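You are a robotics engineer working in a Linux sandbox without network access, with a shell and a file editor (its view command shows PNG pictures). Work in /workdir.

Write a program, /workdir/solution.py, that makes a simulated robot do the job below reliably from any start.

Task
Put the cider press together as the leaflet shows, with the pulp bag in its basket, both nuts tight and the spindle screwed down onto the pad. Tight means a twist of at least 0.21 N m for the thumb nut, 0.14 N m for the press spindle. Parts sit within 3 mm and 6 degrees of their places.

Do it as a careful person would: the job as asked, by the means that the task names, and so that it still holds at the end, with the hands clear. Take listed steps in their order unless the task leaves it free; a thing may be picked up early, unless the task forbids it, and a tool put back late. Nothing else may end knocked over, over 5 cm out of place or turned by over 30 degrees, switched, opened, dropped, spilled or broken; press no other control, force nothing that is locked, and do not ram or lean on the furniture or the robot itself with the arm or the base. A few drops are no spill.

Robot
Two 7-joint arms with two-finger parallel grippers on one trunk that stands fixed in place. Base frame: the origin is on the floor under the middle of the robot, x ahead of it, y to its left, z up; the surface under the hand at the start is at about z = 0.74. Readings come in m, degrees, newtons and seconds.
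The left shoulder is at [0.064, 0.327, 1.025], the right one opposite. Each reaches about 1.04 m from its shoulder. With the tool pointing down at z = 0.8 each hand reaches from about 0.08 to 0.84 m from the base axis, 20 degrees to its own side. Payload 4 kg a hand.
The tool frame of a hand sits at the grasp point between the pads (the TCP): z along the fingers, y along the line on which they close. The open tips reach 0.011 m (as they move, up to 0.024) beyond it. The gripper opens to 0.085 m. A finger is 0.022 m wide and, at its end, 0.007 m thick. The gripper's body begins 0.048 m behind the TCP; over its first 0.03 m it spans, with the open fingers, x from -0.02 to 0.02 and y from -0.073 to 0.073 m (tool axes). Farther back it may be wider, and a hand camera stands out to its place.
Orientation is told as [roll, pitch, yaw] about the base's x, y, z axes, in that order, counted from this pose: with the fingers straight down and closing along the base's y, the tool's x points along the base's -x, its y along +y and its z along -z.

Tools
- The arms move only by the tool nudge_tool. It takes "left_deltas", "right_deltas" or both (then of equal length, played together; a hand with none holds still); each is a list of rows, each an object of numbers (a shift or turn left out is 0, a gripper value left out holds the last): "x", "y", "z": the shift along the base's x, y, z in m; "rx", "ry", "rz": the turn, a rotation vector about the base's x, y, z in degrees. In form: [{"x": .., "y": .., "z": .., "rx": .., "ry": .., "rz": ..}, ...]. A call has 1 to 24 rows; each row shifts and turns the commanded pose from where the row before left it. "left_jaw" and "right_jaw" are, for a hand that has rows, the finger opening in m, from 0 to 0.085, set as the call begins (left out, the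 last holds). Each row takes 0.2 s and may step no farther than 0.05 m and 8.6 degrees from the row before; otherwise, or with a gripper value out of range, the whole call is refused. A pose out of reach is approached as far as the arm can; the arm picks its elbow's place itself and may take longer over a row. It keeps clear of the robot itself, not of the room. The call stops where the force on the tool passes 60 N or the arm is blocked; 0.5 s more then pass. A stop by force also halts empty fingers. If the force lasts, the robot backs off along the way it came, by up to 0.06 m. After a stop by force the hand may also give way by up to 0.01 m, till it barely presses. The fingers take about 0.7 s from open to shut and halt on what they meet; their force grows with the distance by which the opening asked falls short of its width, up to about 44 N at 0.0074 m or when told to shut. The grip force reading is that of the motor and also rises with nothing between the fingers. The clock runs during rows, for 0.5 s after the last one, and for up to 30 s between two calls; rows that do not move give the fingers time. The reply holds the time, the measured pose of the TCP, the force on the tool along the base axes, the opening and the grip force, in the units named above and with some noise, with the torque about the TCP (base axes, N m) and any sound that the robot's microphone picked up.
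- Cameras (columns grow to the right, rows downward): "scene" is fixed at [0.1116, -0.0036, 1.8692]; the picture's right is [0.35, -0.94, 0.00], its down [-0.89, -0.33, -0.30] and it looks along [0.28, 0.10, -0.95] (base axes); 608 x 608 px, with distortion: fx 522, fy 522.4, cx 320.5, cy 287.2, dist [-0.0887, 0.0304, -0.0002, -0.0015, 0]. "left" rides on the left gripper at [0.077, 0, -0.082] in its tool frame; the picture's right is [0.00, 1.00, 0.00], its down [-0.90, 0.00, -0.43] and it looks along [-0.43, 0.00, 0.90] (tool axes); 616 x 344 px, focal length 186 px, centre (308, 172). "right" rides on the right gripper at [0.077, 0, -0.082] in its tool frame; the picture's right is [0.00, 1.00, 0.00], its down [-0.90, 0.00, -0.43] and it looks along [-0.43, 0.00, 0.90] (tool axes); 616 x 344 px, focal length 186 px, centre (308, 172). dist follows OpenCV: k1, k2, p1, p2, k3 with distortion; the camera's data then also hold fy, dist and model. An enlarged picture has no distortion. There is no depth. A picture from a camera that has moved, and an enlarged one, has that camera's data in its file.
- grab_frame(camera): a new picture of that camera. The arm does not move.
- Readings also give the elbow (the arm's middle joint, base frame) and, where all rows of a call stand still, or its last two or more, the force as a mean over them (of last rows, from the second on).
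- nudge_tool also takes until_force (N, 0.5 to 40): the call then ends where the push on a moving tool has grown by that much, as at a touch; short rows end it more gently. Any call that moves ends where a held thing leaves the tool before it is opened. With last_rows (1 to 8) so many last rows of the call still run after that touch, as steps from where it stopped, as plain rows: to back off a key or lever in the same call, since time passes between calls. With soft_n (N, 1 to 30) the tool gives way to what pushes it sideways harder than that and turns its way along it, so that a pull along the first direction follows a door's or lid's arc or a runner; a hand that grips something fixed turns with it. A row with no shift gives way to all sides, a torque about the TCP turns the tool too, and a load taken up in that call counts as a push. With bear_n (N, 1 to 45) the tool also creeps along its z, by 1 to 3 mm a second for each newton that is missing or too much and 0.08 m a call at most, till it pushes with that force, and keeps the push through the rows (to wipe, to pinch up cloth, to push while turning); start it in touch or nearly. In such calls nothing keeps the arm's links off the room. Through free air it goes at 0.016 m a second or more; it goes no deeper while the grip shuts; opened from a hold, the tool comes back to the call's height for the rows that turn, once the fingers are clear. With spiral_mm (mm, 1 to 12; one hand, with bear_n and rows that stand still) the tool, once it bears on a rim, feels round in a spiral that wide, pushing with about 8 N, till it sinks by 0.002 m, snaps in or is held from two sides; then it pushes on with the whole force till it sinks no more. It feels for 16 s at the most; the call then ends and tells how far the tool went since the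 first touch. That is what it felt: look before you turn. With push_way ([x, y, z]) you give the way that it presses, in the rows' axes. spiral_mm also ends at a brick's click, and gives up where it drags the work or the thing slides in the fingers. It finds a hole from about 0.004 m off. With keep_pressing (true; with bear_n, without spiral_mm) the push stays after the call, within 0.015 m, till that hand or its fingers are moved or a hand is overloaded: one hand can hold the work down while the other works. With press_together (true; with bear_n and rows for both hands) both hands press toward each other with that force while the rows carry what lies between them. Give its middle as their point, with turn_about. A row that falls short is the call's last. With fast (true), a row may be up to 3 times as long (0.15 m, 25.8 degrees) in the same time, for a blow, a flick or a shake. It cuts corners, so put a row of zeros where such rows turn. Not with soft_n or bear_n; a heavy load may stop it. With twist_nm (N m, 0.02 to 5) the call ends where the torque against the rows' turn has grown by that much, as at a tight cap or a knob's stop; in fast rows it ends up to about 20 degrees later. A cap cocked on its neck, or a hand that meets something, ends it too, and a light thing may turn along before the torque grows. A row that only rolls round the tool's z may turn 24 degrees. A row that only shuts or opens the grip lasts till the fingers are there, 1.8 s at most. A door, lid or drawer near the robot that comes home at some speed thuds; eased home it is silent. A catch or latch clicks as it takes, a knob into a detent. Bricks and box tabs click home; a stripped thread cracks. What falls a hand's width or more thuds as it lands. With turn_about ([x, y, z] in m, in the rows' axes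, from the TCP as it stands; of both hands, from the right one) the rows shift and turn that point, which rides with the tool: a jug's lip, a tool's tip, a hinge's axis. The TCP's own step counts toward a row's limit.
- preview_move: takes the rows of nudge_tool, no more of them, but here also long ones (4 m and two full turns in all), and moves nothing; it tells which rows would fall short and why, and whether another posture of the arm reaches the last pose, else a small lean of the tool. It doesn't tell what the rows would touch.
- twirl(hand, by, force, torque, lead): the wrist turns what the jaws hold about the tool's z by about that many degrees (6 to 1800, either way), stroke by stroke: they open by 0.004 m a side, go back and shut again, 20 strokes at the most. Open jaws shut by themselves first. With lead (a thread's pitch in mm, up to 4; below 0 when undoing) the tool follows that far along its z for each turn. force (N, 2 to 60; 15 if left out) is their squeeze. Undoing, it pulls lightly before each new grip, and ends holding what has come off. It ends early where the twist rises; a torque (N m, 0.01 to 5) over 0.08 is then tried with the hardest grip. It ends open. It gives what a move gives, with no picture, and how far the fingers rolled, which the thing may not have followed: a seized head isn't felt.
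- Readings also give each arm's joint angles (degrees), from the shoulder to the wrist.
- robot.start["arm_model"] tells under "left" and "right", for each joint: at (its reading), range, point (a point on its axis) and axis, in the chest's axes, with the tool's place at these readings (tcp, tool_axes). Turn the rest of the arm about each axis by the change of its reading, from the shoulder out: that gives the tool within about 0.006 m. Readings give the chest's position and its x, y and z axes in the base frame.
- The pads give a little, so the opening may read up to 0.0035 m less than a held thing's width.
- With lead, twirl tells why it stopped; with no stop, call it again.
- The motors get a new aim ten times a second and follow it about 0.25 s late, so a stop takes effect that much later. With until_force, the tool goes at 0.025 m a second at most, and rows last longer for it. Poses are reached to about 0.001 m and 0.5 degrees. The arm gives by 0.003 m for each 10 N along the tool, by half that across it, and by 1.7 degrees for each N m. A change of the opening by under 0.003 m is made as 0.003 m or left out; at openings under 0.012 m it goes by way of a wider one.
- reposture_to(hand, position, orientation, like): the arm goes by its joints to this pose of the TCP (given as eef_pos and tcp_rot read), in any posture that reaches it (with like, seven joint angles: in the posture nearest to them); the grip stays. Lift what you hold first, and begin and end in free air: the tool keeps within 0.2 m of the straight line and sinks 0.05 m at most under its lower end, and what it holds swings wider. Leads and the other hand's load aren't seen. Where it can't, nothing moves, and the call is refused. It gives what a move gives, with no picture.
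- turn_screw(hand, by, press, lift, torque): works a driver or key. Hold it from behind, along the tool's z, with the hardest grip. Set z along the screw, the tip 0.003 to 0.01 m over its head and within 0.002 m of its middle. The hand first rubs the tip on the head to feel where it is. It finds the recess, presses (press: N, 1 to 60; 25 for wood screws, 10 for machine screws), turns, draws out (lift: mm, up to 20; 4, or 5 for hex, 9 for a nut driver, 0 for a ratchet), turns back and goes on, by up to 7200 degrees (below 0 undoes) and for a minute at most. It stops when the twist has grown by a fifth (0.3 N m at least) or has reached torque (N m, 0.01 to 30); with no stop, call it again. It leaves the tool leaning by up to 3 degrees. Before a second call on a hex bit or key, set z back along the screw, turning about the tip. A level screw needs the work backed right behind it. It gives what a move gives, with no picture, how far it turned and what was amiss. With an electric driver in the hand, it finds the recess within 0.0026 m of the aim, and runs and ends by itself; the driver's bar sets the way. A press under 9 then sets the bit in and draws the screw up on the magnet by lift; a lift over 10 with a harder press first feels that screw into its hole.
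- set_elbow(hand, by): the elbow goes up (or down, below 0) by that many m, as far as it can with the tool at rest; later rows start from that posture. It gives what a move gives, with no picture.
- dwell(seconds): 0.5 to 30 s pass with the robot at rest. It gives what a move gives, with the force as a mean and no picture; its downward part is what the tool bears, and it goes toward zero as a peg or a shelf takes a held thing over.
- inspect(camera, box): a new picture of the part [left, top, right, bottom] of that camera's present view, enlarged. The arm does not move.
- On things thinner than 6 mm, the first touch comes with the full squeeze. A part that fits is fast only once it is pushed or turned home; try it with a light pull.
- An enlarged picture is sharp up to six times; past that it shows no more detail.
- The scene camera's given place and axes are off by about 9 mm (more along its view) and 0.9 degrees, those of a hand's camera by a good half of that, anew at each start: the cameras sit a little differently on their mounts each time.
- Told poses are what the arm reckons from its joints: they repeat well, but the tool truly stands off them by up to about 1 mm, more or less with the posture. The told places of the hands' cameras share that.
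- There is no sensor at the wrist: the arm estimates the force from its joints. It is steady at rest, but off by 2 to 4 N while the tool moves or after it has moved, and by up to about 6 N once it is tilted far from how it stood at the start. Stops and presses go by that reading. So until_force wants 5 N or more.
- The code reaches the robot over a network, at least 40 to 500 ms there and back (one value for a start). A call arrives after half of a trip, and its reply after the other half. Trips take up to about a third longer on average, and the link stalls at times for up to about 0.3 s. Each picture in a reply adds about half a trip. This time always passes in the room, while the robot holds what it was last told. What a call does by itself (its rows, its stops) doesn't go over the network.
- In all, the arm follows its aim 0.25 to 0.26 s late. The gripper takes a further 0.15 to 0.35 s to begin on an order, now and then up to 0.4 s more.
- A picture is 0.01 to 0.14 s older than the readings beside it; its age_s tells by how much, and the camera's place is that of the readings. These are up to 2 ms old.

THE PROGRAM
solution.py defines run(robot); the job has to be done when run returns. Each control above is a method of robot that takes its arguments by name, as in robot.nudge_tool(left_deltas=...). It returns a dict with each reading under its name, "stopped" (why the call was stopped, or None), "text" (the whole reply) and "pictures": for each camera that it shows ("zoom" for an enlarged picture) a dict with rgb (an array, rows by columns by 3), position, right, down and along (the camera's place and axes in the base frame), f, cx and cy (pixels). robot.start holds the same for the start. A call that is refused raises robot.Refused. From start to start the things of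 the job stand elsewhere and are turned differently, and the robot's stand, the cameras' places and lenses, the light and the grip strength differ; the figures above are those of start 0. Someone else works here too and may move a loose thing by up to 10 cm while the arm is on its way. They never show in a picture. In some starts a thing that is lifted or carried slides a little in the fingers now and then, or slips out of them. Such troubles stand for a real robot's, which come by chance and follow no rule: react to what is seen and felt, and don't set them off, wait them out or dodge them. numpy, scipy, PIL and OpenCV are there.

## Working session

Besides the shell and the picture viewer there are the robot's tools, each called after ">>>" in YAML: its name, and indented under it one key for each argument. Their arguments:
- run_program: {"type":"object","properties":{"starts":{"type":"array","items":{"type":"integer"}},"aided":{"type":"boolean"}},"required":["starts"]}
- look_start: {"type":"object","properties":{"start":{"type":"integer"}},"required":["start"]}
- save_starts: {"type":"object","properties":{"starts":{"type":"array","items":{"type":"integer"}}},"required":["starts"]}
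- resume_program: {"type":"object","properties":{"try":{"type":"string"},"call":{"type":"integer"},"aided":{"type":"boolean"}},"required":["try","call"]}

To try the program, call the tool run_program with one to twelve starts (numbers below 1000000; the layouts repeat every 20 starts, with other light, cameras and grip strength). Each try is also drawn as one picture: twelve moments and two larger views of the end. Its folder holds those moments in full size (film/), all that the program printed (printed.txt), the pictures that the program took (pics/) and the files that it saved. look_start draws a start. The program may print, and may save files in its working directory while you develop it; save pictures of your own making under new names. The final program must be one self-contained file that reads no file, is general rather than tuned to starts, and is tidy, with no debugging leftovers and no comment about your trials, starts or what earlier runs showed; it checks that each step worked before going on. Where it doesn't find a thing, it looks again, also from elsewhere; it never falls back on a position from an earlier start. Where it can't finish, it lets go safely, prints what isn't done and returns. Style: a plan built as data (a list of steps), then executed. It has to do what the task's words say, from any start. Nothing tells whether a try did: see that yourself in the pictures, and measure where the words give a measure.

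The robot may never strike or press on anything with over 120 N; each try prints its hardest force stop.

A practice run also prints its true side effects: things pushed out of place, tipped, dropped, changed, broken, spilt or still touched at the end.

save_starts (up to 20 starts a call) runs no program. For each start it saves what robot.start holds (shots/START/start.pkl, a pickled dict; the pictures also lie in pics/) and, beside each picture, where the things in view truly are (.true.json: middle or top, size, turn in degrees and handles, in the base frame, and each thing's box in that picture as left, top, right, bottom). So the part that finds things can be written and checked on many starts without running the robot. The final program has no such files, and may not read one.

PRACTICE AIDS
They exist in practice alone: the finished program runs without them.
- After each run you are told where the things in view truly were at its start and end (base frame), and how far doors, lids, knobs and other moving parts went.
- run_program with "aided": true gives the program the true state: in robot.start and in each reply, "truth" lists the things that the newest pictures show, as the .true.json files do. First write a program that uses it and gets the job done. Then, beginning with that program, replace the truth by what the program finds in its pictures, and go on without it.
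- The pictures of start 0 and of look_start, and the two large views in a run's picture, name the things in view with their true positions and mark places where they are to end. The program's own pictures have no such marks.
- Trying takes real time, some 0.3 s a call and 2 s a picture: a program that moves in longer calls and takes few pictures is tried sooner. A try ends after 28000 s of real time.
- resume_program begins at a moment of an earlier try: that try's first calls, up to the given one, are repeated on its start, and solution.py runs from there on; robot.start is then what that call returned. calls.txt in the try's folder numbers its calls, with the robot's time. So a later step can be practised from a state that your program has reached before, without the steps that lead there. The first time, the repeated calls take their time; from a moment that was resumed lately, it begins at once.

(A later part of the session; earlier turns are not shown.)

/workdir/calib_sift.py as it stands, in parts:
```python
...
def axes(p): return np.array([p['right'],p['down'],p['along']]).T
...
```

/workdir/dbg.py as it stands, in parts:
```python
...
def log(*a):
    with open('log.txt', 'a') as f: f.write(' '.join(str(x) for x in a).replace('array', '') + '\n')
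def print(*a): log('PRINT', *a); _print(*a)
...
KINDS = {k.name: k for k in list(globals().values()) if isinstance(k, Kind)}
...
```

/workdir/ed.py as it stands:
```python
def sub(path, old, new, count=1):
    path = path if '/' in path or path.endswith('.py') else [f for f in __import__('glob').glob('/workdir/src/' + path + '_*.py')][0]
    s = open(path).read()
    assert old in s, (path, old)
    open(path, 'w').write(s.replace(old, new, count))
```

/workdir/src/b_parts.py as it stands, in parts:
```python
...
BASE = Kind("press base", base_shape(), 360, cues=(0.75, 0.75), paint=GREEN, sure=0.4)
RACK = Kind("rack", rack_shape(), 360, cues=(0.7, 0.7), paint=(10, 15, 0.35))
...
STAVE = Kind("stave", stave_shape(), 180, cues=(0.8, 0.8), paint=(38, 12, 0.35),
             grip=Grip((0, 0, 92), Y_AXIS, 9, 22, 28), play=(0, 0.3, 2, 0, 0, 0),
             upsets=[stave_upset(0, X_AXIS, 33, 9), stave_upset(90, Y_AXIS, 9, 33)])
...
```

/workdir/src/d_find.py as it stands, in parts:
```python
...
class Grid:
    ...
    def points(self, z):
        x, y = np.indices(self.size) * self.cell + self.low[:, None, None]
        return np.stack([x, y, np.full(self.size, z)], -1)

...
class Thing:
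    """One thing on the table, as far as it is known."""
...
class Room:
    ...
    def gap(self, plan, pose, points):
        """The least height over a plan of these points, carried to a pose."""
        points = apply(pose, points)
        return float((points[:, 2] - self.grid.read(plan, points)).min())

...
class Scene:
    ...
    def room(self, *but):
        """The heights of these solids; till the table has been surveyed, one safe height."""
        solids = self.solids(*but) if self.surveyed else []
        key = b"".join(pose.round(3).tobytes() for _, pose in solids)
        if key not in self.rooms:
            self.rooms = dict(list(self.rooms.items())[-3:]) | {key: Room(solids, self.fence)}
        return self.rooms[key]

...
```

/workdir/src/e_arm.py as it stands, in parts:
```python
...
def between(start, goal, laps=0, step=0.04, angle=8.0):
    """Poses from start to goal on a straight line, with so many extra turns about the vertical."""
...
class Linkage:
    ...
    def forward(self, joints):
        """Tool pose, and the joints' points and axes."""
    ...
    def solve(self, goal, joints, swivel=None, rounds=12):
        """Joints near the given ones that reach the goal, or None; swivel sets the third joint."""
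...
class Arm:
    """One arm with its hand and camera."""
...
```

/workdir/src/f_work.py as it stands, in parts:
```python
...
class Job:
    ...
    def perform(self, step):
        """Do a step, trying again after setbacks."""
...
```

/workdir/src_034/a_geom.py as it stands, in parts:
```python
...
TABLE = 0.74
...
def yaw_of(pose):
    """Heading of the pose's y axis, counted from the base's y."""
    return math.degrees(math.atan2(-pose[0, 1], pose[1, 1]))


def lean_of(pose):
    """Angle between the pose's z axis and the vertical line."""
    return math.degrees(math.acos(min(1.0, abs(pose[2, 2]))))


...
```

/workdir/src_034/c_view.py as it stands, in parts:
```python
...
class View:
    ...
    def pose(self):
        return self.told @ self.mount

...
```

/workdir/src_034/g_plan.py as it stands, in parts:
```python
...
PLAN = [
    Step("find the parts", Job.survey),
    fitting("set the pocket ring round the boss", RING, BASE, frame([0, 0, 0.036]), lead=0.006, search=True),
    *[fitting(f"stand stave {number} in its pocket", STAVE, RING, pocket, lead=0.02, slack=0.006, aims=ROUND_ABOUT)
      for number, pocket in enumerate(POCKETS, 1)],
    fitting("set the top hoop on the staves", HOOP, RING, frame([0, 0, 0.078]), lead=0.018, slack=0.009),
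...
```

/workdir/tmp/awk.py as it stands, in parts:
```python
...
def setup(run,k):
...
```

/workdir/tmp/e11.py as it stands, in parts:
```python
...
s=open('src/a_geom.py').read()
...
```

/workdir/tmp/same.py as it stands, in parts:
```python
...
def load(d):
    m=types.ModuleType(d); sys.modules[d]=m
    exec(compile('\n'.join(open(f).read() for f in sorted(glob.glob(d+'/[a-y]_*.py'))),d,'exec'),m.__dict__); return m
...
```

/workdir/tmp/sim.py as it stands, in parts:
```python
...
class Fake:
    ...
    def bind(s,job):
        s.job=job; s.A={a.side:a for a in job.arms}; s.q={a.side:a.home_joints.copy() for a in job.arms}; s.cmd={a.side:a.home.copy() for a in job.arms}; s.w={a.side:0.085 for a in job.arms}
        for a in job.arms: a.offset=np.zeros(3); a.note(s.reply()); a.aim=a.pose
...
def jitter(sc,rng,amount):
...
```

```bash
cd /workdir && cat tmp/awk.py; cat tmp/awk2.py; cat tmp/sim.py; cat tmp/simall; cat build.py
```

```text
from tmp.sim import *
def setup(run,k):
    sn=pickle.load(open(f'runs/{run}/log.pkl','rb'))['snaps'][k]
    rob=Fake(sn['start']); job=Dry(rob); rob.bind(job); sc=job.scene; job.log=[]
    sc.fence=sn['fence']; job.outline=sn['outline']; sc.surveyed=True
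    sc.things=[Thing(KINDS[t[0]],t[1]) for t in sn['things']]
    TG=[s.details[0] if s.details else None for s in PLAN]
    for t,d in zip(sc.things,sn['things']):
        t.on=None if d[2] is None else sc.things[d[2]]; t.place=None if d[3] is None else TG[d[3]]
    return job,sc,TG
if __name__=='__main__':
    job,sc,TG=setup('034_start120',15)
    for t in sc.things:
        if t.kind is not STAVE: print(t.kind.name,t.pose[:3,3].round(3),round(yaw_of(t.pose)))
    nut=min(sc.of(NUT),key=lambda t:abs(t.pose[1,3]-0.13)); nut.pose=frame([0.527,0.12,TABLE])
    arm=job.arms[0]; room=sc.room(nut)
    rows={}
    for grip,tool,key in job.approaches(arm,nut,None):
        ends,rest=hand_dots(grip.opening/1000)
        a,b=room.gap(room.tight,tool,ends),room.gap(room.near,tool,rest)
        if a>0 and b>-0.02: print(key,round(yaw_of(tool)),round(a,4),round(b,4),arm.reaches([raised(tool,0.06),tool]),arm.reaches([tool]))
from tmp.awk import *
job,sc,TG=setup('034_start120',15)
nut=min(sc.of(NUT),key=lambda t:abs(t.pose[1,3]-0.13)); nut.pose=frame([0.527,0.12,TABLE])
room=sc.room(nut); grip=NUT.grip
for arm in job.arms:
  for yaw in range(0,360,15):
    for pitch in range(-44,45,4):
      for off in (0,0.007,-0.007):
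        for depth in (0.012,0.007):
            tool=tool_pose(apply(nut.pose,[0,0,0.014])+turn([0,0,yaw])@X_AXIS*off,yaw,pitch)
            tool=tool@frame(bite(tool,depth)-UP*reach_of_tips(grip.width/1000))
            ends,rest=hand_dots(grip.opening/1000)
            a,b=room.gap(room.tight,tool,ends),room.gap(room.near,tool,rest)
            if a>0.0005 and b>0.004 and arm.reaches([raised(tool,0.06),tool]): print(arm.side[0],yaw,pitch,off,depth,round(b,3),end=' | ')
"""kinematic dry run of the planner on jittered layouts: sim.py SEED0 SEED1"""
from dev import *
import glob,time,traceback
import builtins
class Fake:
    class Refused(Exception): pass
    def __init__(s,start): s.start=start; s.ev=[]; s.width=None; s.n=0
    def bind(s,job):
        s.job=job; s.A={a.side:a for a in job.arms}; s.q={a.side:a.home_joints.copy() for a in job.arms}; s.cmd={a.side:a.home.copy() for a in job.arms}; s.w={a.side:0.085 for a in job.arms}
        for a in job.arms: a.offset=np.zeros(3); a.note(s.reply()); a.aim=a.pose
    def reply(s,stopped=None):
        r={'stopped':stopped}
        for h in s.q:
            r[h+'_eef_pos']=s.cmd[h][:3,3].copy(); r[h+'_tcp_rot']=Rotation.from_matrix(s.cmd[h][:3,:3]@TOOL_DOWN).as_euler('xyz',degrees=True); r[h+'_joint angles']=s.q[h]; r[h+'_gripper_width']=s.w[h]
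        return r
    def nudge_tool(s,**k):
        h='left' if 'left_deltas' in k else 'right'; a=s.A[h]; L=a.linkage; s.n+=1
        if h+'_jaw' in k: s.w[h]=max(k[h+'_jaw'],s.width or 0) if k[h+'_jaw']==0 else k[h+'_jaw']
        assert 1<=len(k[h+'_deltas'])<=24
        for r in k[h+'_deltas']:
            d=np.array([r['x'],r['y'],r['z']]); v=np.array([r['rx'],r['ry'],r['rz']])
            assert np.linalg.norm(d)<=0.05 and np.linalg.norm(v)<=8.6,(d,v)
            p=frame(s.cmd[h][:3,3]+d,turn(v)@s.cmd[h][:3,:3]); q=L.solve(p,s.q[h])
            if q is None or (abs(q)>L.limits[:,1]+2).any() or q[3]<4: s.ev.append(f'short {h} {None if q is None else q.round()}'); continue
            s.cmd[h],s.q[h]=p,q
            room=s.job.scene.room(*s.skip); g=room.gap(room.tight,p,hand_dots(round(s.w[h],3))[1])
            if g<0: s.ev.append(f'hit {g:.3f} {p[:3,3].round(3)} {[f.name for f in traceback.extract_stack()][-6:-2]}')
        return s.reply()
    skip=()
    def reposture_to(s,hand,position,orientation,like):
        s.cmd[hand]=frame(position,Rotation.from_euler('xyz',orientation,degrees=True).as_matrix()@TOOL_DOWN); q=s.A[hand].linkage.solve(s.cmd[hand],like,rounds=40)
        if q is None: s.ev.append('repost'); q=like
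        s.q[hand]=np.array(q); return s.reply()
    def twirl(s,**k): return s.reply()
class Dry(Job):
    def locate(s,t,v): pass
    def relocate(s,*a): pass
    def seek(s,*a): pass
    def check_hold(s,*a): pass
    def sits(s,*a): return True
    def look_round(s,arm,thing,*a):
        v=Job.look_round(s,arm,thing,*a)
        if len(v)<2: s.robot.ev.append(f'views {len(v)}')
        return v
    def close_on(s,thing,g):
        s.robot.width=g.grip.width/1000-0.001; s.robot.skip=(thing,); s.log.append(f"{thing.kind.name[-4:]}:{g.arm.side[0]}{round(lean_of(g.tool))}"+('' if g.place.on else 'T')+('R' if g.place is RACK_HOLE else '') if lean_of(g.tool)>1 or not g.place.on or g.place is RACK_HOLE else g.arm.side[0])
        Job.close_on(s,thing,g); s.robot.width=None; s.robot.skip=()
    def line_up(s,arm,place,tool):
        for o in place.viewpoints(tool): arm.travel(arm.above(o))
        return tool
    def lower(s,arm,place,tool,search):
        arm.glide(at_height(tool,arm.aim[2,3])); arm.glide(tool); return True
    def catch_thread(s,arm,place):
        n=len(s.robot.ev); th=arm.held; p=th.pose; Job.catch_thread(s,arm,place); th.pose=p; return True
    def let_go(s,arm,on=None):
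        s.robot.skip=(arm.held,); Job.let_go(s,arm,on); s.robot.skip=()
    def touch_top(s,arm,thing,yaw):
        thing.pose=s.seat(thing.place); s.robot.skip=(thing,)
        try: Job.touch_top(s,arm,thing,yaw)
        except Missing: pass
Arm.picture=lambda s,*a: None
Arm.twirl=lambda s,t: True
Arm.twist=lambda s,a: s.play([s.aim@frame(yaw=y) for y in range(2,a+1,2)])
def layouts():
    out={}
    for d in sorted(glob.glob('runs/02[2-9]_start*')+glob.glob('runs/0[3-9]*_start*')):
        try: sn=pickle.load(open(d+'/log.pkl','rb'))['snaps'][1]
        except Exception: continue
        out[int(d.split('start')[1].split('_')[0])%20]=sn
    return out
def jitter(sc,rng,amount):
    for t in list(sc.things):
        if t.on or t.kind in (LEAFLET,APPLE): continue
        for _ in range(30):
            old=t.pose; c=middle_of(t.kind,old)*[1,1,0]
            spin=rng.uniform(-1,1)*{RACK:20,BEAM:30}.get(t.kind,180)
            new=frame(c+np.r_[rng.uniform(-amount,amount,2),0],yaw=spin)@frame(-c)@old
            if t.kind is SPINDLE: new=frame(middle_of(t.kind,new)*[1,1,0]+UP*TABLE,yaw=rng.uniform(0,360))@t.kind.rests[int(rng.random()<0.7)].pose
            if t.kind in (NUT,PAD,PLATE,BAG) and rng.random()<0.3: new=frame(middle_of(t.kind,new)*[1,1,0]+UP*TABLE,yaw=rng.uniform(0,360))@t.kind.rests[int(rng.integers(1,len(t.kind.rests)))].pose
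            room=sc.room(t,*sc.carried_by(t)); pts=apply(new,t.kind.dots)
            if (room.grid.read(grown(room.tight,7),pts)<TABLE+0.002).all() and pts[:,0].min()>0.21: sc.move(t,new); break
if __name__=='__main__':
    import os
    if os.path.exists('tmp/lay.pkl'): LAY=pickle.load(open('tmp/lay.pkl','rb'))
    else: LAY=layouts(); pickle.dump(LAY,open('tmp/lay.pkl','wb'))
    for seed in range(int(sys.argv[1]),int(sys.argv[2])):
        rng=np.random.default_rng(seed); key=sorted(LAY)[seed%len(LAY)]; sn=LAY[key]
        rob=Fake(sn['start']); job=Dry(rob); rob.bind(job); sc=job.scene; job.log=[]
        sc.fence=sn['fence']; job.outline=sn['outline']; sc.surveyed=True
        sc.things=[Thing(KINDS[t[0]],t[1]) for t in sn['things']]
        for t,d in zip(sc.things,sn['things']): t.on=None if d[2] is None else sc.things[d[2]]
        if seed>=len(LAY): jitter(sc,rng,0.05)
        t0=time.time(); res='ok'; notes=[]
        print0=builtins.print; builtins.print=lambda *a: notes.append(' '.join(map(str,a)))
        for k,st in enumerate(PLAN[1:],1):
            n=len(rob.ev)
            try: job.perform(st)
            except Exception as e: res=f'FAIL {k} {e!r}' if isinstance(e,Setback) else traceback.format_exc(); break
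            finally:
                if rob.ev[n:]: notes.append(f'[{k}] {len(rob.ev)-n}x {rob.ev[n]}')
        builtins.print=print0
        print(seed,'L',key,res,f'{time.time()-t0:.0f}s',' '.join(x for x in job.log if len(x)>1),'|'.join(dict.fromkeys(notes))[:400],flush=True)
#!/bin/bash
m=$((($1+$2)/2))
(OMP_NUM_THREADS=1 ./py tmp/sim.py $1 $m > tmp/s1.txt &  OMP_NUM_THREADS=1 ./py tmp/sim.py $m $2 > tmp/s2.txt; wait); cat tmp/s1.txt tmp/s2.txt | grep -c ' ok '; cat tmp/s1.txt tmp/s2.txt | grep -E 'FAIL|: the|: there|\[|Error|[0-9][0-9]s ' | cut -c1-260
#!/usr/bin/env python3
"""build.py [final] | [last=K] [resume=runs/xxx:K] [extra=file]"""
import sys,glob,pickle,zlib,base64
a=dict(x.split('=') if '=' in x else (x,1) for x in sys.argv[1:])
s='\n'.join(open(f).read() for f in sorted(glob.glob('/workdir/src/[a-z]_*.py')))
if 'final' not in a:
    s+=open('/workdir/dbg.py').read()
    if 'last' in a: s+=f"\nLAST={a['last']}\n"
    if 'skip' in a: s+='\nSKIP=True\n'
    if 'resume' in a:
        d,k=a['resume'].split(':'); sn=pickle.load(open(d+'/log.pkl','rb'))['snaps'][int(k)]
        if 'call' in a: sn['n']=int(a['call']); sn['sync']=True
        s+=f"\nRESUME={base64.b64encode(zlib.compress(pickle.dumps(sn)))!r}\n"; print('resume at call',sn['n'])
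    if 'extra' in a: s+=open(a['extra']).read()
open('/workdir/solution.py','w').write(s); compile(s,'solution.py','exec')
```

```bash
cd /workdir && cat > tmp/elb.py <<'EOF'
from tmp.awk import *
job,sc,TG=setup('035_start124',17)
L=job.arms[0].linkage
print('fence',sc.fence,'home',job.arms[0].home_joints.round(), L.limits.T)
for q in ([-34,11,-19,89,4,81,105],[72,-20,40,137,9,26,8],[122,-85,108,126,46,38,69],[116,-61,70,112,14,64,58],[102,-52,61,107,12,69,62],[101,-49,59,108,9,67,60],[125.6, -42.0, 74.6, 88.9, 41.0, 101.1, 133.5],[24,56,-14,88,9,75,-11],[32,16,-5,124,2,40,-54]):
    p,pts,ax=L.forward(np.array(q,float)); print(q,'tcp',p[:3,3].round(3),'elbow',pts[3].round(3),'wrist',pts[5].round(3))
print(L.points.round(3),L.axes.round(2))
for t in sc.things:
    if t.kind is not STAVE: print(t.kind.name,t.pose[:3,3].round(3),round(yaw_of(t.pose)))
EOF
./py tmp/elb.py; ls runs/035_start124/pics | head; sed -n 624,630p runs/035_start124/calls.txt | cut -c1-500; tail -20 runs/035_start124/printed.txt | cut -c1-300
```

```text
fence 0.64 home [-39.  11. -25.  89.   5.  81. 104.] [[-173. -124. -173.   12. -130. -115. -173.]
 [ 173.  124.  173.  143.  130.  115.  173.]]
[-34, 11, -19, 89, 4, 81, 105] tcp [0.42  0.452 1.078] elbow [0.121 0.378 1.438] wrist [0.423 0.451 1.387]
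[72, -20, 40, 137, 9, 26, 8] tcp [0.342 0.158 1.006] elbow [0.023 0.465 1.422] wrist [0.223 0.281 1.263]
[122, -85, 108, 126, 46, 38, 69] tcp [0.342 0.161 0.791] elbow [0.293 0.678 1.068] wrist [0.406 0.398 0.979]
[116, -61, 70, 112, 14, 64, 58] tcp [0.343 0.163 1.076] elbow [0.228 0.654 1.234] wrist [0.405 0.396 1.27 ]
[102, -52, 61, 107, 12, 69, 62] tcp [0.36  0.214 1.132] elbow [0.136 0.649 1.288] wrist [0.356 0.433 1.351]
[101, -49, 59, 108, 9, 67, 60] tcp [0.347 0.194 1.144] elbow [0.128 0.637 1.305] wrist [0.342 0.414 1.362]
[125.6, -42.0, 74.6, 88.9, 41.0, 101.1, 133.5] tcp [0.437 0.323 1.097] elbow [0.229 0.549 1.342] wrist [0.438 0.323 1.406]
[24, 56, -14, 88, 9, 75, -11] tcp [0.348 0.143 0.771] elbow [0.38  0.194 1.261] wrist [0.51  0.046 1.016]
[32, 16, -5, 124, 2, 40, -54] tcp [0.315 0.142 0.88 ] elbow [0.161 0.273 1.43 ] wrist [0.315 0.142 1.189]
[[0.06  0.33  0.896]
 [0.061 0.335 1.025]
 [0.136 0.324 1.221]
 [0.205 0.302 1.419]
 [0.365 0.17  1.398]
 [0.448 0.104 1.387]
 [0.448 0.104 1.22 ]] [[ 0.    0.   -1.  ]
 [ 0.23  0.97  0.  ]
 [ 0.35 -0.08  0.93]
 [ 0.6   0.79 -0.15]
 [ 0.78 -0.61 -0.1 ]
 [ 0.62  0.79 -0.  ]
 [-0.    0.   -1.  ]]
press base [ 0.397 -0.046  0.74 ] 178
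leaflet [ 0.702 -0.116  0.74 ] 5
rack [0.495 0.276 0.74 ] -91
cross beam [ 0.397 -0.046  0.896] -1
pocket ring [ 0.396 -0.046  0.776] -2
top hoop [ 0.395 -0.046  0.854] 88
pressing plate [ 0.397 -0.046  0.848] 73
pulp bag [ 0.397 -0.045  0.782] -62
apple [ 0.717 -0.562  0.74 ] 0
apple [ 0.816 -0.55   0.74 ] 0
apple [ 0.777 -0.466  0.74 ] 0
thumb nut [ 0.426 -0.41   0.74 ] 0
thumb nut [ 0.516 -0.049  0.912] -136
pressure pad [ 0.397 -0.046  0.872] 13
spindle [0.674 0.192 0.746] 76
000_left.json
000_left.png
000_right.json
000_right.png
000_scene.json
000_scene.png
008_zoom.json
008_zoom.png
010_zoom.json
010_zoom.png
624 1337.4 s nudge_tool
625 1340.5 s nudge_tool
626 1342.4 s reposture_to
627 1343.8 s reposture_to
628 1345.3 s reposture_to
629 1346.3 s nudge_tool
630 1347.2 s nudge_tool
stand stave 7 in its pocket: the stave slipped out of the fingers
start the second thumb nut on its thread: the thumb nut slipped out of the fingers
start the second thumb nut on its thread: the left arm was held up
start the second thumb nut on its thread: the left arm was held up
start the second thumb nut on its thread: the left arm was held up
start the second thumb nut on its thread: the left arm was held up
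start the second thumb nut on its thread: the left arm was held up
Stopped: the left arm was held up. Not done: start the second thumb nut on its thread; tighten the second thumb nut; start the spindle on its thread; tighten the spindle; take the hands away
```

View /workdir/runs/035_start124/film/00_0s.png

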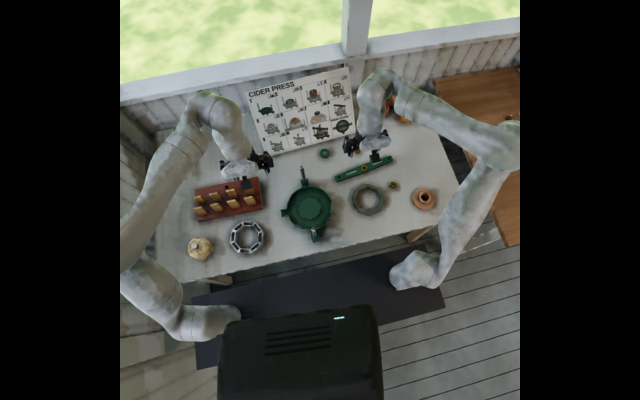

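```bash
cd /workdir && cat > tmp/elb2.py <<'EOF'
from tmp.awk import *
import re,glob
job,sc,TG=setup('035_start124',17)
for d in sorted(glob.glob('runs/03[3-5]_start*')):
    best={'l':[], 'r':[]}
    for l in open(d+'/log.txt'):
        m=re.match(r'#(\d+) (\w+) ([lr]) .*q=\[([-\d ]+)\]',l)
        if m and int(m[1])>8:
            q=np.array(m[4].split(),float); a=job.arms[m[3]=='r']
            best[m[3]].append((round(a.sign*a.linkage.forward(q)[1][3][1],3),int(m[1]),q[[0,1,2]].astype(int).tolist(),a.linkage.forward(q)[1][3].round(2).tolist()))
    print(d[5:],max(best['l']),max(best['r']), 'J3',[ (min(x[2][2] for x in best[h]),max(x[2][2] for x in best[h])) for h in 'lr'])
a=job.arms[0]; L=a.linkage
q=np.array([30,14,8,128,-22,34,-101.]); s=L.forward(q)[0]; g1=L.forward(np.array([72,-20,40,137,9,26,8.]))[0]; g2=L.forward(np.array([122,-85,108,126,46,38,69.]))[0]
for A,B in((s,g1),(g1,g2)):
    for p in between(A,B): q=L.solve(p,q)
    print(q.round())
EOF
./py tmp/elb2.py
```

```text
033_start100 (np.float64(0.48), 444, [-32, 40, -79], [0.28, 0.48, 1.35]) (np.float64(0.459), 25, [-43, 26, -20], [0.19, -0.46, 1.4]) J3 [(-81, 21), (-57, 29)]
033_start101 (np.float64(0.488), 218, [-40, 35, -32], [0.24, 0.49, 1.37]) (np.float64(0.461), 25, [-42, 27, -20], [0.2, -0.46, 1.4]) J3 [(-77, 22), (-55, 67)]
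033_start102 (np.float64(0.583), 573, [-48, 53, -46], [0.28, 0.58, 1.28]) (np.float64(0.465), 25, [-44, 27, -22], [0.19, -0.47, 1.4]) J3 [(-70, 25), (-52, 45)]
033_start103 (np.float64(0.503), 244, [-37, 42, -17], [0.28, 0.5, 1.34]) (np.float64(0.443), 24, [-38, 25, -11], [0.2, -0.44, 1.41]) J3 [(-53, 24), (-61, 15)]
033_start104 (np.float64(0.467), 564, [-67, 21, -69], [0.11, 0.47, 1.42]) (np.float64(0.459), 27, [-43, 26, -20], [0.19, -0.46, 1.4]) J3 [(-69, 32), (-61, 23)]
033_start105 (np.float64(0.689), 605, [-75, 62, -58], [0.15, 0.69, 1.23]) (np.float64(0.456), 26, [-42, 26, -19], [0.19, -0.46, 1.4]) J3 [(-77, 38), (-52, 22)]
033_start106 (np.float64(0.415), 247, [-18, 38, -23], [0.3, 0.42, 1.36]) (np.float64(0.463), 27, [-43, 27, -20], [0.19, -0.46, 1.4]) J3 [(-48, 19), (-46, 32)]
033_start107 (np.float64(0.634), 582, [-58, 58, -49], [0.24, 0.63, 1.25]) (np.float64(0.465), 23, [-44, 27, -22], [0.19, -0.47, 1.4]) J3 [(-71, 25), (-52, 70)]
033_start108 (np.float64(0.518), 564, [-36, 48, -33], [0.31, 0.52, 1.31]) (np.float64(0.699), 762, [-72, 67, -21], [0.17, -0.7, 1.19]) J3 [(-64, 54), (-53, 34)]
033_start109 (np.float64(0.533), 533, [-28, 81, -65], [0.42, 0.53, 1.1]) (np.float64(0.467), 24, [-45, 27, -24], [0.19, -0.47, 1.4]) J3 [(-67, 8), (-57, 57)]
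033_start110 (np.float64(0.533), 536, [-44, 43, -14], [0.26, 0.53, 1.33]) (np.float64(0.461), 24, [-44, 26, -21], [0.19, -0.46, 1.4]) J3 [(-57, 25), (-51, 40)]
033_start111 (np.float64(0.39), 169, [-41, 12, -28], [0.12, 0.39, 1.44]) (np.float64(0.461), 23, [-44, 26, -21], [0.19, -0.46, 1.4]) J3 [(-46, 15), (-52, 8)]
034_start101 (np.float64(0.492), 199, [-40, 36, -33], [0.24, 0.49, 1.37]) (np.float64(0.456), 25, [-42, 26, -19], [0.19, -0.46, 1.4]) J3 [(-76, 22), (-52, 27)]
034_start108 (np.float64(0.502), 566, [-33, 47, -32], [0.31, 0.5, 1.31]) (np.float64(0.459), 24, [-43, 26, -20], [0.19, -0.46, 1.4]) J3 [(-52, 51), (-52, 61)]
034_start111 (np.float64(0.707), 599, [-71, 71, -64], [0.18, 0.71, 1.17]) (np.float64(0.475), 318, [-38, 33, 4], [0.24, -0.48, 1.38]) J3 [(-79, 24), (-59, 50)]
034_start112 (np.float64(0.458), 533, [-30, 36, -17], [0.27, 0.46, 1.37]) (np.float64(0.459), 25, [-43, 26, -20], [0.19, -0.46, 1.4]) J3 [(-56, 48), (-46, 30)]
034_start113 (np.float64(0.597), 557, [-41, 72, -47], [0.36, 0.6, 1.16]) (np.float64(0.449), 26, [-39, 26, -13], [0.2, -0.45, 1.4]) J3 [(-53, 17), (-46, 16)]
034_start114 (np.float64(0.647), 692, [-61, 59, -53], [0.23, 0.65, 1.25]) (np.float64(0.459), 25, [-43, 26, -20], [0.19, -0.46, 1.4]) J3 [(-81, 21), (-55, 74)]
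034_start115 (np.float64(0.491), 174, [-41, 35, -29], [0.24, 0.49, 1.37]) (np.float64(0.459), 25, [-43, 26, -20], [0.19, -0.46, 1.4]) J3 [(-61, 28), (-53, 34)]
034_start116 (np.float64(0.68), 564, [-70, 62, -58], [0.18, 0.68, 1.23]) (np.float64(0.452), 24, [-40, 26, -15], [0.2, -0.45, 1.4]) J3 [(-91, 34), (-47, 59)]
034_start117 (np.float64(0.611), 694, [-52, 57, -47], [0.27, 0.61, 1.26]) (np.float64(0.459), 24, [-43, 26, -20], [0.19, -0.46, 1.4]) J3 [(-72, 26), (-48, 22)]
034_start118 (np.float64(0.522), 219, [-47, 38, -29], [0.23, 0.52, 1.36]) (np.float64(0.626), 267, [-45, 77, -70], [0.34, -0.63, 1.13]) J3 [(-51, 9), (-71, 15)]
034_start119 (np.float64(0.448), 252, [-26, 38, -18], [0.29, 0.45, 1.36]) (np.float64(0.469), 345, [-33, 36, -2], [0.26, -0.47, 1.37]) J3 [(-53, 22), (-60, 23)]
034_start120 (np.float64(0.43), 286, [-42, 20, 0], [0.16, 0.43, 1.42]) (np.float64(0.463), 26, [-43, 27, -20], [0.19, -0.46, 1.4]) J3 [(-52, 19), (-48, 10)]
035_start121 (np.float64(0.7), 1026, [-82, 63, -54], [0.1, 0.7, 1.22]) (np.float64(0.675), 877, [-55, 81, -64], [0.29, -0.67, 1.1]) J3 [(-86, 31), (-74, 27)]
035_start122 (np.float64(0.677), 169, [-60, 71, -65], [0.25, 0.68, 1.17]) (np.float64(0.724), 740, [-68, 94, -87], [0.21, -0.72, 1.0]) J3 [(-80, 43), (-89, 50)]
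035_start123 (np.float64(0.657), 350, [-54, 72, -58], [0.29, 0.66, 1.16]) (np.float64(0.452), 24, [-40, 26, -16], [0.2, -0.45, 1.4]) J3 [(-69, 23), (-48, 13)]
035_start124 (np.float64(0.697), 651, [109, -70, 107], [0.2, 0.7, 1.17]) (np.float64(0.459), 25, [-43, 26, -20], [0.19, -0.46, 1.4]) J3 [(-56, 124), (-53, 28)]
035_start125 (np.float64(0.706), 751, [-76, 67, -62], [0.14, 0.71, 1.19]) (np.float64(0.463), 24, [-43, 27, -20], [0.19, -0.46, 1.4]) J3 [(-84, 35), (-70, 22)]
035_start126 (np.float64(0.413), 164, [-54, 14, -45], [0.11, 0.41, 1.43]) (np.float64(0.458), 24, [-43, 26, -21], [0.19, -0.46, 1.4]) J3 [(-54, 17), (-53, 15)]
035_start127 (np.float64(0.714), 318, [-72, 73, -68], [0.17, 0.71, 1.15]) (np.float64(0.463), 25, [-43, 27, -21], [0.19, -0.46, 1.4]) J3 [(-79, 35), (-51, 38)]
035_start128 (np.float64(0.631), 266, [-55, 60, -44], [0.26, 0.63, 1.24]) (np.float64(0.463), 24, [-43, 27, -21], [0.19, -0.46, 1.4]) J3 [(-49, 26), (-47, 9)]
[ 59. -17.  32. 137.  -5.  26.  23.]
[127. -72. 122. 126.  17.  29.  99.]
```

```bash
cd /workdir && cat tmp/v7.py; for r in 123 126 127 128; do grep -E "^SEEK|^STEP" runs/035_start$r/log.txt | tail -7 | cut -c1-200; echo; done
```

```text
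"""last look at a thing in several runs: RUN,kind[,k back]"""
from dev import *
ims=[]
for spec in sys.argv[1:]:
    run,name,*k=spec.split(','); Q=logpics(run); ns=list(Q); k=int(k[0]) if k else 3; P=[Q[n] for n in ns[-k:][:3]]; kind=KINDS[name.replace('_',' ')]
    T=[t for t in P[-1]['things'] if t[0]==kind.name]; t=max(T,key=lambda t:lean_of(t[1])+(kind is NUT)*(-1e3*np.linalg.norm(t[1][:2,3]-P[-1]['things'][0][1][:2,3])-1e3*(t[1][2,3]>0.9)))
    print(run,middle_of(kind,t[1]).round(3),round(lean_of(t[1])))
    for p in P:
        v=as_view(p); im=overlay(v,[(kind.shape,t[1])],(),2); c=np.clip(2*v.project(middle_of(kind,t[1]))[0],(200,130),(1232-200,688-130)).astype(int)
        ims.append(im[c[1]-130:c[1]+130,c[0]-200:c[0]+200])
tile(ims,'tmp/o.png',3,1,1)
STEP 15 start the first thumb nut on its thread after call 576 cpu 404
SEEK thumb nut [0.517 0.08  0.754] -177 90 true-est [-0.9  1.4 -1.3] yaw 0.2 tilt 90 c [0.516, 0.088, 0.753]
SEEK thumb nut [0.517 0.08  0.754] -177 90 true-est [-0.9  1.4 -1.3] yaw 0.2 tilt 90 c [0.516, 0.088, 0.753]
SEEK thumb nut [0.516 0.097 0.754] 1 90 true-est [-0.4 -1.5 -1.3] yaw 0.3 tilt 90 c [0.516, 0.088, 0.753]
SEEK thumb nut [0.516 0.097 0.754] 0 90 true-est [-0.3 -2.3 -1.3] yaw 0.3 tilt 90 c [0.516, 0.088, 0.753]
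SEEK thumb nut [0.516 0.096 0.754] 3 90 true-est [-0.1 -1.3 -1.3] yaw -0.1 tilt 90 c [0.516, 0.088, 0.753]
SEEK thumb nut [0.516 0.097 0.754] 1 90 true-est [-0.1 -1.9 -1.3] yaw -0.5 tilt 90 c [0.516, 0.088, 0.753]

STEP 1 set the pocket ring round the boss after call 59 cpu 47
STEP 2 stand stave 1 in its pocket after call 83 cpu 49
SEEK stave [0.556 0.097 0.746] 166 47 true-est [-0.3  0.1 -2.8] yaw -7.7 tilt 46 c [0.543, 0.066, 0.774]
SEEK stave [0.555 0.097 0.745] -22 47 true-est [-0.2  0.4 -2.8] yaw 0.5 tilt 46 c [0.543, 0.066, 0.774]
SEEK stave [0.555 0.097 0.744] -23 47 true-est [-0.2  0.2 -1.4] yaw 0.5 tilt 46 c [0.543, 0.066, 0.774]
SEEK stave [0.555 0.097 0.745] -22 47 true-est [-0.2  0.2 -1.8] yaw -0.4 tilt 46 c [0.543, 0.066, 0.774]
SEEK stave [0.555 0.097 0.745] -24 47 true-est [-0.3  0.2 -2.2] yaw 1.7 tilt 46 c [0.543, 0.066, 0.774]

STEP 18 tighten the second thumb nut after call 711 cpu 273
STEP 19 start the spindle on its thread after call 750 cpu 274
SEEK spindle [0.536 0.11  0.743] 20 35 
SEEK spindle [0.536 0.11  0.743] 20 35 
SEEK spindle [0.536 0.107 0.742] 18 33 
SEEK spindle [0.535 0.11  0.743] 19 34 
SEEK spindle [0.533 0.109 0.742] 16 33 

STEP 7 stand stave 6 in its pocket after call 332 cpu 271
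STEP 8 stand stave 7 in its pocket after call 355 cpu 273
SEEK stave [0.508 0.161 0.791] -20 88 true-est [0.1 1.9 2.5] yaw 60.7 tilt 90 c [0.539, 0.129, 0.795]
SEEK stave [0.569 0.093 0.794] 139 89 true-est [0.6 1.7 2.3] yaw 82.0 tilt 90 c [0.539, 0.129, 0.795]
SEEK stave [0.508 0.162 0.793] 135 90 true-est [0.4 1.8 2. ] yaw 85.9 tilt 90 c [0.539, 0.129, 0.795]
SEEK stave [0.508 0.162 0.792] 134 90 true-est [0.5 2.  2.6] yaw 87.1 tilt 90 c [0.539, 0.129, 0.795]
SEEK stave [0.569 0.093 0.792] 126 90 true-est [-0.1  1.7  2.4] yaw -85.2 tilt 90 c [0.539, 0.129, 0.795]
```

```bash
cd /workdir && ./py tmp/v7.py 035_start123,thumb_nut 035_start126,stave 035_start127,spindle 035_start128,stave
```

```text
035_start123 [0.516 0.089 0.754] 90
035_start126 [0.543 0.066 0.776] 47
035_start127 [0.523 0.089 0.778] 34
035_start128 [0.539 0.127 0.792] 90
```

View /workdir/tmp/o.png

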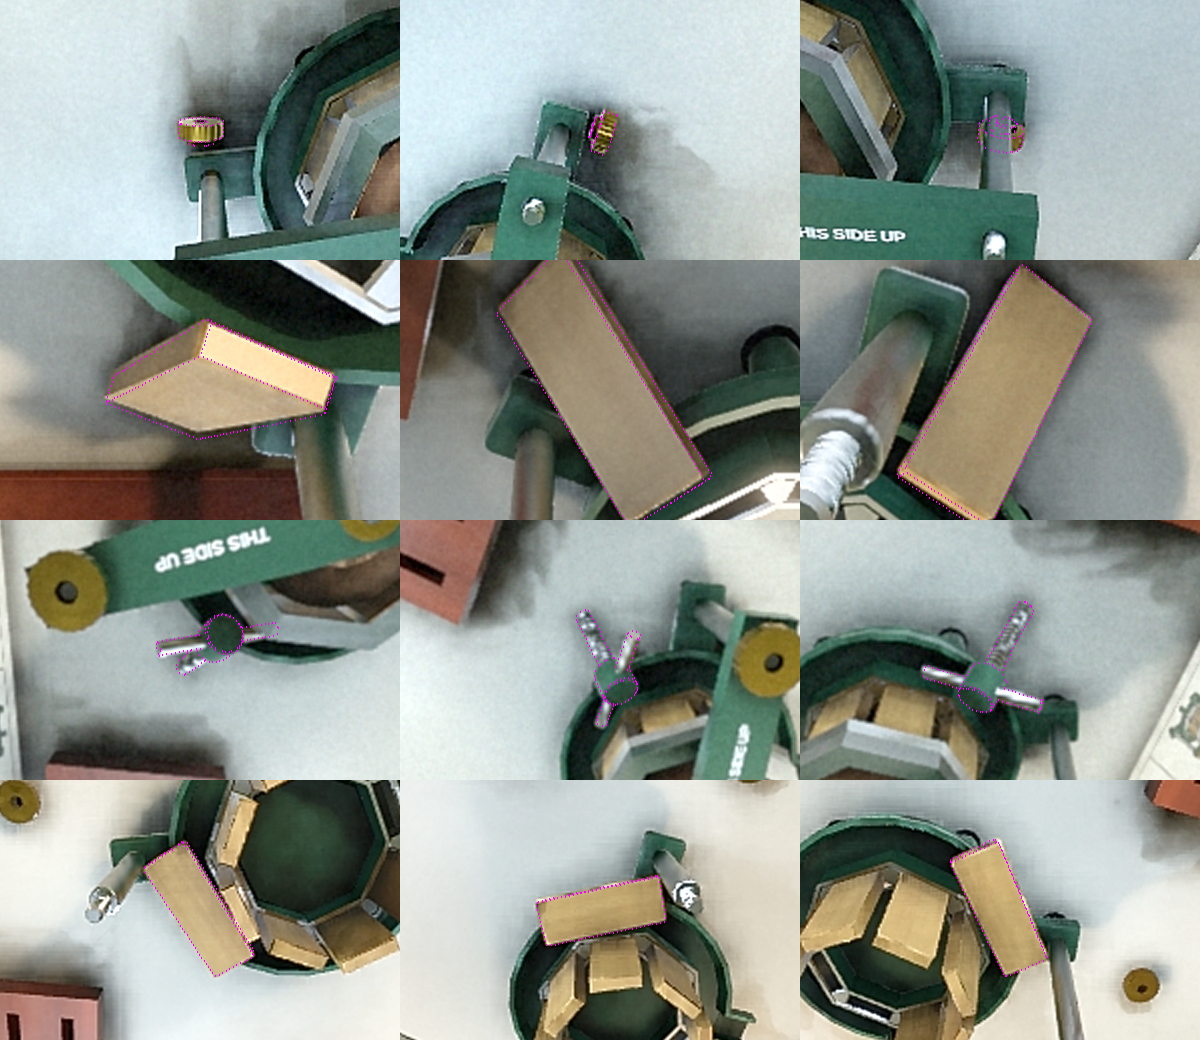

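```bash
cd /workdir && rm -rf src_035 && cp -r src src_035 && cat ed.py && cat > tmp/e1.py <<'EOF'
from ed import sub
sub('e','''        """Whether the arm can go along a path within these limits, its forearm clear of the room."""''',
'''        """Whether the arm can go along a path within these limits, its elbow and forearm clear of the room."""''')
sub('e','''            if room.gap(room.vast, np.eye(4), np.linspace(points[3], points[5], 6)) < 0.06:
                return False
''','''            forearm = np.linspace(points[3], points[5], 6)
            if abs(points[3, 1]) > room.fence - 0.08 or room.gap(room.vast, np.eye(4), forearm) < 0.06:
                return False
''')
sub('d','''        self.tight = np.full(self.grid.size, TABLE + 0.19, np.float32)
''','''        self.fence, self.tight = fence, np.full(self.grid.size, TABLE + 0.19, np.float32)
''')
EOF
./py tmp/e1.py && tmp/simall 0 48
```

```text
def sub(path, old, new, count=1):
    path = path if '/' in path or path.endswith('.py') else [f for f in __import__('glob').glob('/workdir/src/' + path + '_*.py')][0]
    s = open(path).read()
    assert old in s, (path, old)
    open(path, 'w').write(s.replace(old, new, count))
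Still running in the background as job /tmp/bash_jobs.1000/51b637286f6a (pid 17803).
```

```bash
cat /tmp/bash_jobs.1000/51b637286f6a/stdout | tail -40
```

```text
def sub(path, old, new, count=1):
    path = path if '/' in path or path.endswith('.py') else [f for f in __import__('glob').glob('/workdir/src/' + path + '_*.py')][0]
    s = open(path).read()
    assert old in s, (path, old)
    open(path, 'w').write(s.replace(old, new, count))
46
20 L 0 ok 31s ring:l8 late:r45T late:r45T  pad:l38T  pad:r0T  pad:r45T  nut:l45T  nut:r52T  nut:r0T  nut:r38T  nut:r16T 
23 L 3 ok 11s late:r45T  pad:r8T  pad:r45T ndle:l0T ndle:r36R 
27 L 7 ok 11s  bag:l0T  bag:l45T  pad:r0T  pad:r45T  nut:r38T ndle:l36R 
28 L 8 FAIL 15 Awkward('the thumb nut cannot be taken as it lies') 438s late:r45T late:r45T start the first thumb nut on its thread: the thumb nut cannot be taken as it lies
30 L 10 ok 11s  bag:l0T  bag:r45T late:r45T  nut:r38T  nut:r0T  nut:r16T ndle:l38R 
31 L 11 ok 19s late:r38T late:r0T late:r36T  pad:r52T  pad:r0T  pad:r45T ndle:l45R 
33 L 13 ok 13s  bag:l0T  bag:l45T  bag:l45T late:r45T  nut:r52T  nut:r0T  nut:r52T  nut:r38T put the pulp bag in the basket: the left arm was held up|[11] 1x short left [  -4.   37.  -11.  138.   67.   53. -176.]|start the first thumb nut on its thread: the fi
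36 L 16 ok 10s late:r45T late:r0T late:r45T 
37 L 17 FAIL 3 Setback('the left arm finds no way') 4s tave:l8 stand stave 2 in its pocket: the left arm finds no way
38 L 18 ok 10s ring:l8 late:r45T late:r45T  pad:r52T  pad:r45T ndle:l36R 
39 L 19 ok 10s late:r45T late:r38T  pad:r0T  pad:r38T ndle:l38R 
41 L 1 ok 10s ring:l8  bag:r38T late:r16  nut:l0T  nut:r52T ndle:l38R 
44 L 4 ok 12s late:r45T  pad:r0T  pad:r45T  nut:r52T  nut:r0T  nut:r38T 
45 L 5 ok 10s  bag:l0T  bag:r45T  nut:r52T  nut:r38T  nut:r52T  nut:r38T 
```

```bash
cd /workdir && cat tmp/why.py; cat > tmp/w2.py <<'EOF'
from tmp.sim import *
LAY=pickle.load(open('tmp/lay.pkl','rb'))
def prep(seed):
    rng=np.random.default_rng(seed); key=sorted(LAY)[seed%len(LAY)]; sn=LAY[key]
    rob=Fake(sn['start']); job=Dry(rob); rob.bind(job); sc=job.scene; job.log=[]
    sc.fence=sn['fence']; job.outline=sn['outline']; sc.surveyed=True
    sc.things=[Thing(KINDS[t[0]],t[1]) for t in sn['things']]
    for t,d in zip(sc.things,sn['things']): t.on=None if d[2] is None else sc.things[d[2]]
    if seed>=len(LAY): jitter(sc,rng,0.05)
    return job,sc,rob
if __name__=='__main__':
    job,sc,rob=prep(37)
    print(sc.fence,[(t.kind.name,t.pose[:3,3].round(2),round(yaw_of(t.pose))) for t in sc.things if t.kind in (RACK,BASE)])
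    old=Arm.route
    def route(s,goal,o=0.0):
        p=old(s,goal,o)
        if p is None: print('none',s.joints.round(),s.linkage.forward(s.joints)[1][3].round(2),'->',goal[:3,3].round(2),round(yaw_of(goal)),round(lean_of(goal)),[f.name for f in traceback.extract_stack()][-4:-1])
        return p
    Arm.route=route
    for st in PLAN[1:4]:
        try: job.perform(st)
        except Exception as e: break
    job,sc,rob=prep(28)
    print(sc.fence,[(t.kind.name,t.pose[:3,3].round(2),round(lean_of(t.pose))) for t in sc.things if t.kind is not STAVE])
EOF
./py tmp/w2.py
```

```text
from tmp.sim import *
LAY=pickle.load(open('tmp/lay.pkl','rb'))
for seed in map(int,sys.argv[1:]):
    rng=np.random.default_rng(seed); key=sorted(LAY)[seed%len(LAY)]; sn=LAY[key]
    rob=Fake(sn['start']); job=Dry(rob); rob.bind(job); sc=job.scene; job.log=[]
    sc.fence=sn['fence']; job.outline=sn['outline']; sc.surveyed=True
    sc.things=[Thing(KINDS[t[0]],t[1]) for t in sn['things']]
    for t,d in zip(sc.things,sn['things']): t.on=None if d[2] is None else sc.things[d[2]]
    jitter(sc,rng,0.05)
    for k,st in enumerate(PLAN[1:],1):
        try: st.action(job,*st.details)
        except Setback as e:
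            b=sc.of(BASE)[0].pose; pl=st.details[0]; t=getattr(e,'thing',None)
            print(seed,k,e,'base',b[:2,3].round(3),round(yaw_of(b)),'seat',job.seat(pl)[:3,3].round(3))
            if t:
                print('  thing',t.pose[:3,3].round(3),'rest',t.kind.rests.index(t.kind.rest_at(t.pose)), 'dist base',round(apart(b,t.pose),3))
                for arm in job.arms:
                    up=frame(t.pose[:3,3]*[1,1,0]+UP*TABLE); g=t.kind.grip
                    tool=tool_pose(apply(up,np.array(g.point)/1000)+UP*0.01,0)
                    print('  ',arm.side,'landings',len(list(job.landings(arm,t,pl,inverse(tool)@up,g.opening/1000))),'to table',[job.grasp_for(arm,t,on_table(t.kind,p)) is not None for p in itertools.islice(job.spots(t,t.kind.rest_at(t.pose),arm,(0,90)),4)])
            else:
                for a in job.arms: print('  ',a.side,a.aim[:3,3].round(3),a.joints.round(),a.held and a.held.kind.name,[x.pose[:3,3].round(3) for x in sc.things if x.kind is STAVE and x.on.kind is RACK][:2] if not a.held else '')
            break
0.64 [('press base', array([ 0.58, -0.05,  0.74]), -22), ('rack', array([0.56, 0.3 , 0.74]), -80)]
none [ -3.  45. -29.  79.  23.  62.  50.] [0.36 0.35 1.32] -> [ 0.63 -0.05  0.97] 90 0 ['put', 'landing', '<lambda>']
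none [ -3.  45. -29.  79.  23.  62.  50.] [0.36 0.35 1.32] -> [ 0.63 -0.05  0.97] -90 0 ['put', 'landing', '<lambda>']
none [ -3.  45. -29.  79.  23.  62.  50.] [0.36 0.35 1.32] -> [ 0.62 -0.06  0.97] 90 0 ['put', 'line_up', 'travel']
none [-39.  11. -25.  89.   5.  81. 104.] [0.12 0.38 1.44] -> [ 0.62 -0.06  0.97] 90 0 ['put', 'line_up', 'travel']
stand stave 2 in its pocket: the left arm finds no way
none [ 13.  28. -23. 112.  16.  43.  14.] [0.25 0.29 1.4 ] -> [ 0.63 -0.05  0.97] 90 0 ['put', 'landing', '<lambda>']
none [ 13.  28. -23. 112.  16.  43.  14.] [0.25 0.29 1.4 ] -> [ 0.63 -0.05  0.97] -90 0 ['put', 'landing', '<lambda>']
none [ 13.  28. -23. 112.  16.  43.  14.] [0.25 0.29 1.4 ] -> [ 0.62 -0.06  0.97] 90 0 ['put', 'line_up', 'travel']
none [-46.  12. -34.  89.   7.  81. 102.] [0.11 0.39 1.44] -> [ 0.62 -0.06  0.97] 90 0 ['put', 'line_up', 'travel']
stand stave 2 in its pocket: the left arm finds no way
none [ 10.  29. -28. 111.  20.  44.  10.] [0.26 0.3  1.39] -> [ 0.63 -0.05  0.97] 90 0 ['put', 'landing', '<lambda>']
none [ 10.  29. -28. 111.  20.  44.  10.] [0.26 0.3  1.39] -> [ 0.63 -0.05  0.97] -90 0 ['put', 'landing', '<lambda>']
none [ 10.  29. -28. 111.  20.  44.  10.] [0.26 0.3  1.39] -> [ 0.62 -0.06  0.97] 90 0 ['put', 'line_up', 'travel']
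none [-39.  11. -25.  89.   5.  81. 104.] [0.12 0.38 1.44] -> [ 0.62 -0.06  0.97] 90 0 ['put', 'line_up', 'travel']
stand stave 2 in its pocket: the left arm finds no way
none [ 13.  28. -23. 112.  16.  43.  14.] [0.25 0.29 1.4 ] -> [ 0.63 -0.05  0.97] 90 0 ['put', 'landing', '<lambda>']
none [ 13.  28. -23. 112.  16.  43.  14.] [0.25 0.29 1.4 ] -> [ 0.63 -0.05  0.97] -90 0 ['put', 'landing', '<lambda>']
none [ 13.  28. -23. 112.  16.  43.  14.] [0.25 0.29 1.4 ] -> [ 0.62 -0.06  0.97] 90 0 ['put', 'line_up', 'travel']
none [-46.  12. -34.  89.   7.  81. 102.] [0.11 0.39 1.44] -> [ 0.62 -0.06  0.97] 90 0 ['put', 'line_up', 'travel']
stand stave 2 in its pocket: the left arm finds no way
none [ 10.  29. -28. 111.  20.  44.  10.] [0.26 0.3  1.39] -> [ 0.63 -0.05  0.97] 90 0 ['put', 'landing', '<lambda>']
none [ 10.  29. -28. 111.  20.  44.  10.] [0.26 0.3  1.39] -> [ 0.63 -0.05  0.97] -90 0 ['put', 'landing', '<lambda>']
none [ 10.  29. -28. 111.  20.  44.  10.] [0.26 0.3  1.39] -> [ 0.62 -0.06  0.97] 90 0 ['put', 'line_up', 'travel']
none [-39.  11. -25.  89.   5.  81. 104.] [0.12 0.38 1.44] -> [ 0.62 -0.06  0.97] 90 0 ['put', 'line_up', 'travel']
stand stave 2 in its pocket: the left arm finds no way
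0.64 [('press base', array([0.51, 0.1 , 0.74]), 0), ('leaflet', array([ 0.81, -0.02,  0.74]), 0), ('rack', array([0.63, 0.39, 0.74]), 0), ('cross beam', array([ 0.6 , -0.17,  0.74]), 0), ('pocket ring', array([0.4 , 0.3 , 0.74]), 0), ('top hoop', array([ 0.41, -0.22,  0.74]), 0), ('pressing plate', array([ 0.43, -0.37,  0.79]), 90), ('pulp bag', array([0.47, 0.52, 0.74]), 0), ('apple', array([ 0.85, -0.35,  0.74]), 0), ('apple', array([ 0.8 , -0.47,  0.74]), 0), ('apple', array([ 0.88, -0.44,  0.74]), 0), ('apple', array([ 0.55, -0.67,  0.74]), 0), ('apple', array([ 0.46, -0.67,  0.74]), 0), ('thumb nut', array([0.64, 0.06, 0.75]), 90), ('thumb nut', array([ 0.77, -0.22,  0.74]), 0), ('pressure pad', array([ 0.6 , -0.39,  0.74]), 0), ('spindle', array([0.87, 0.49, 0.75]), 84)]
```

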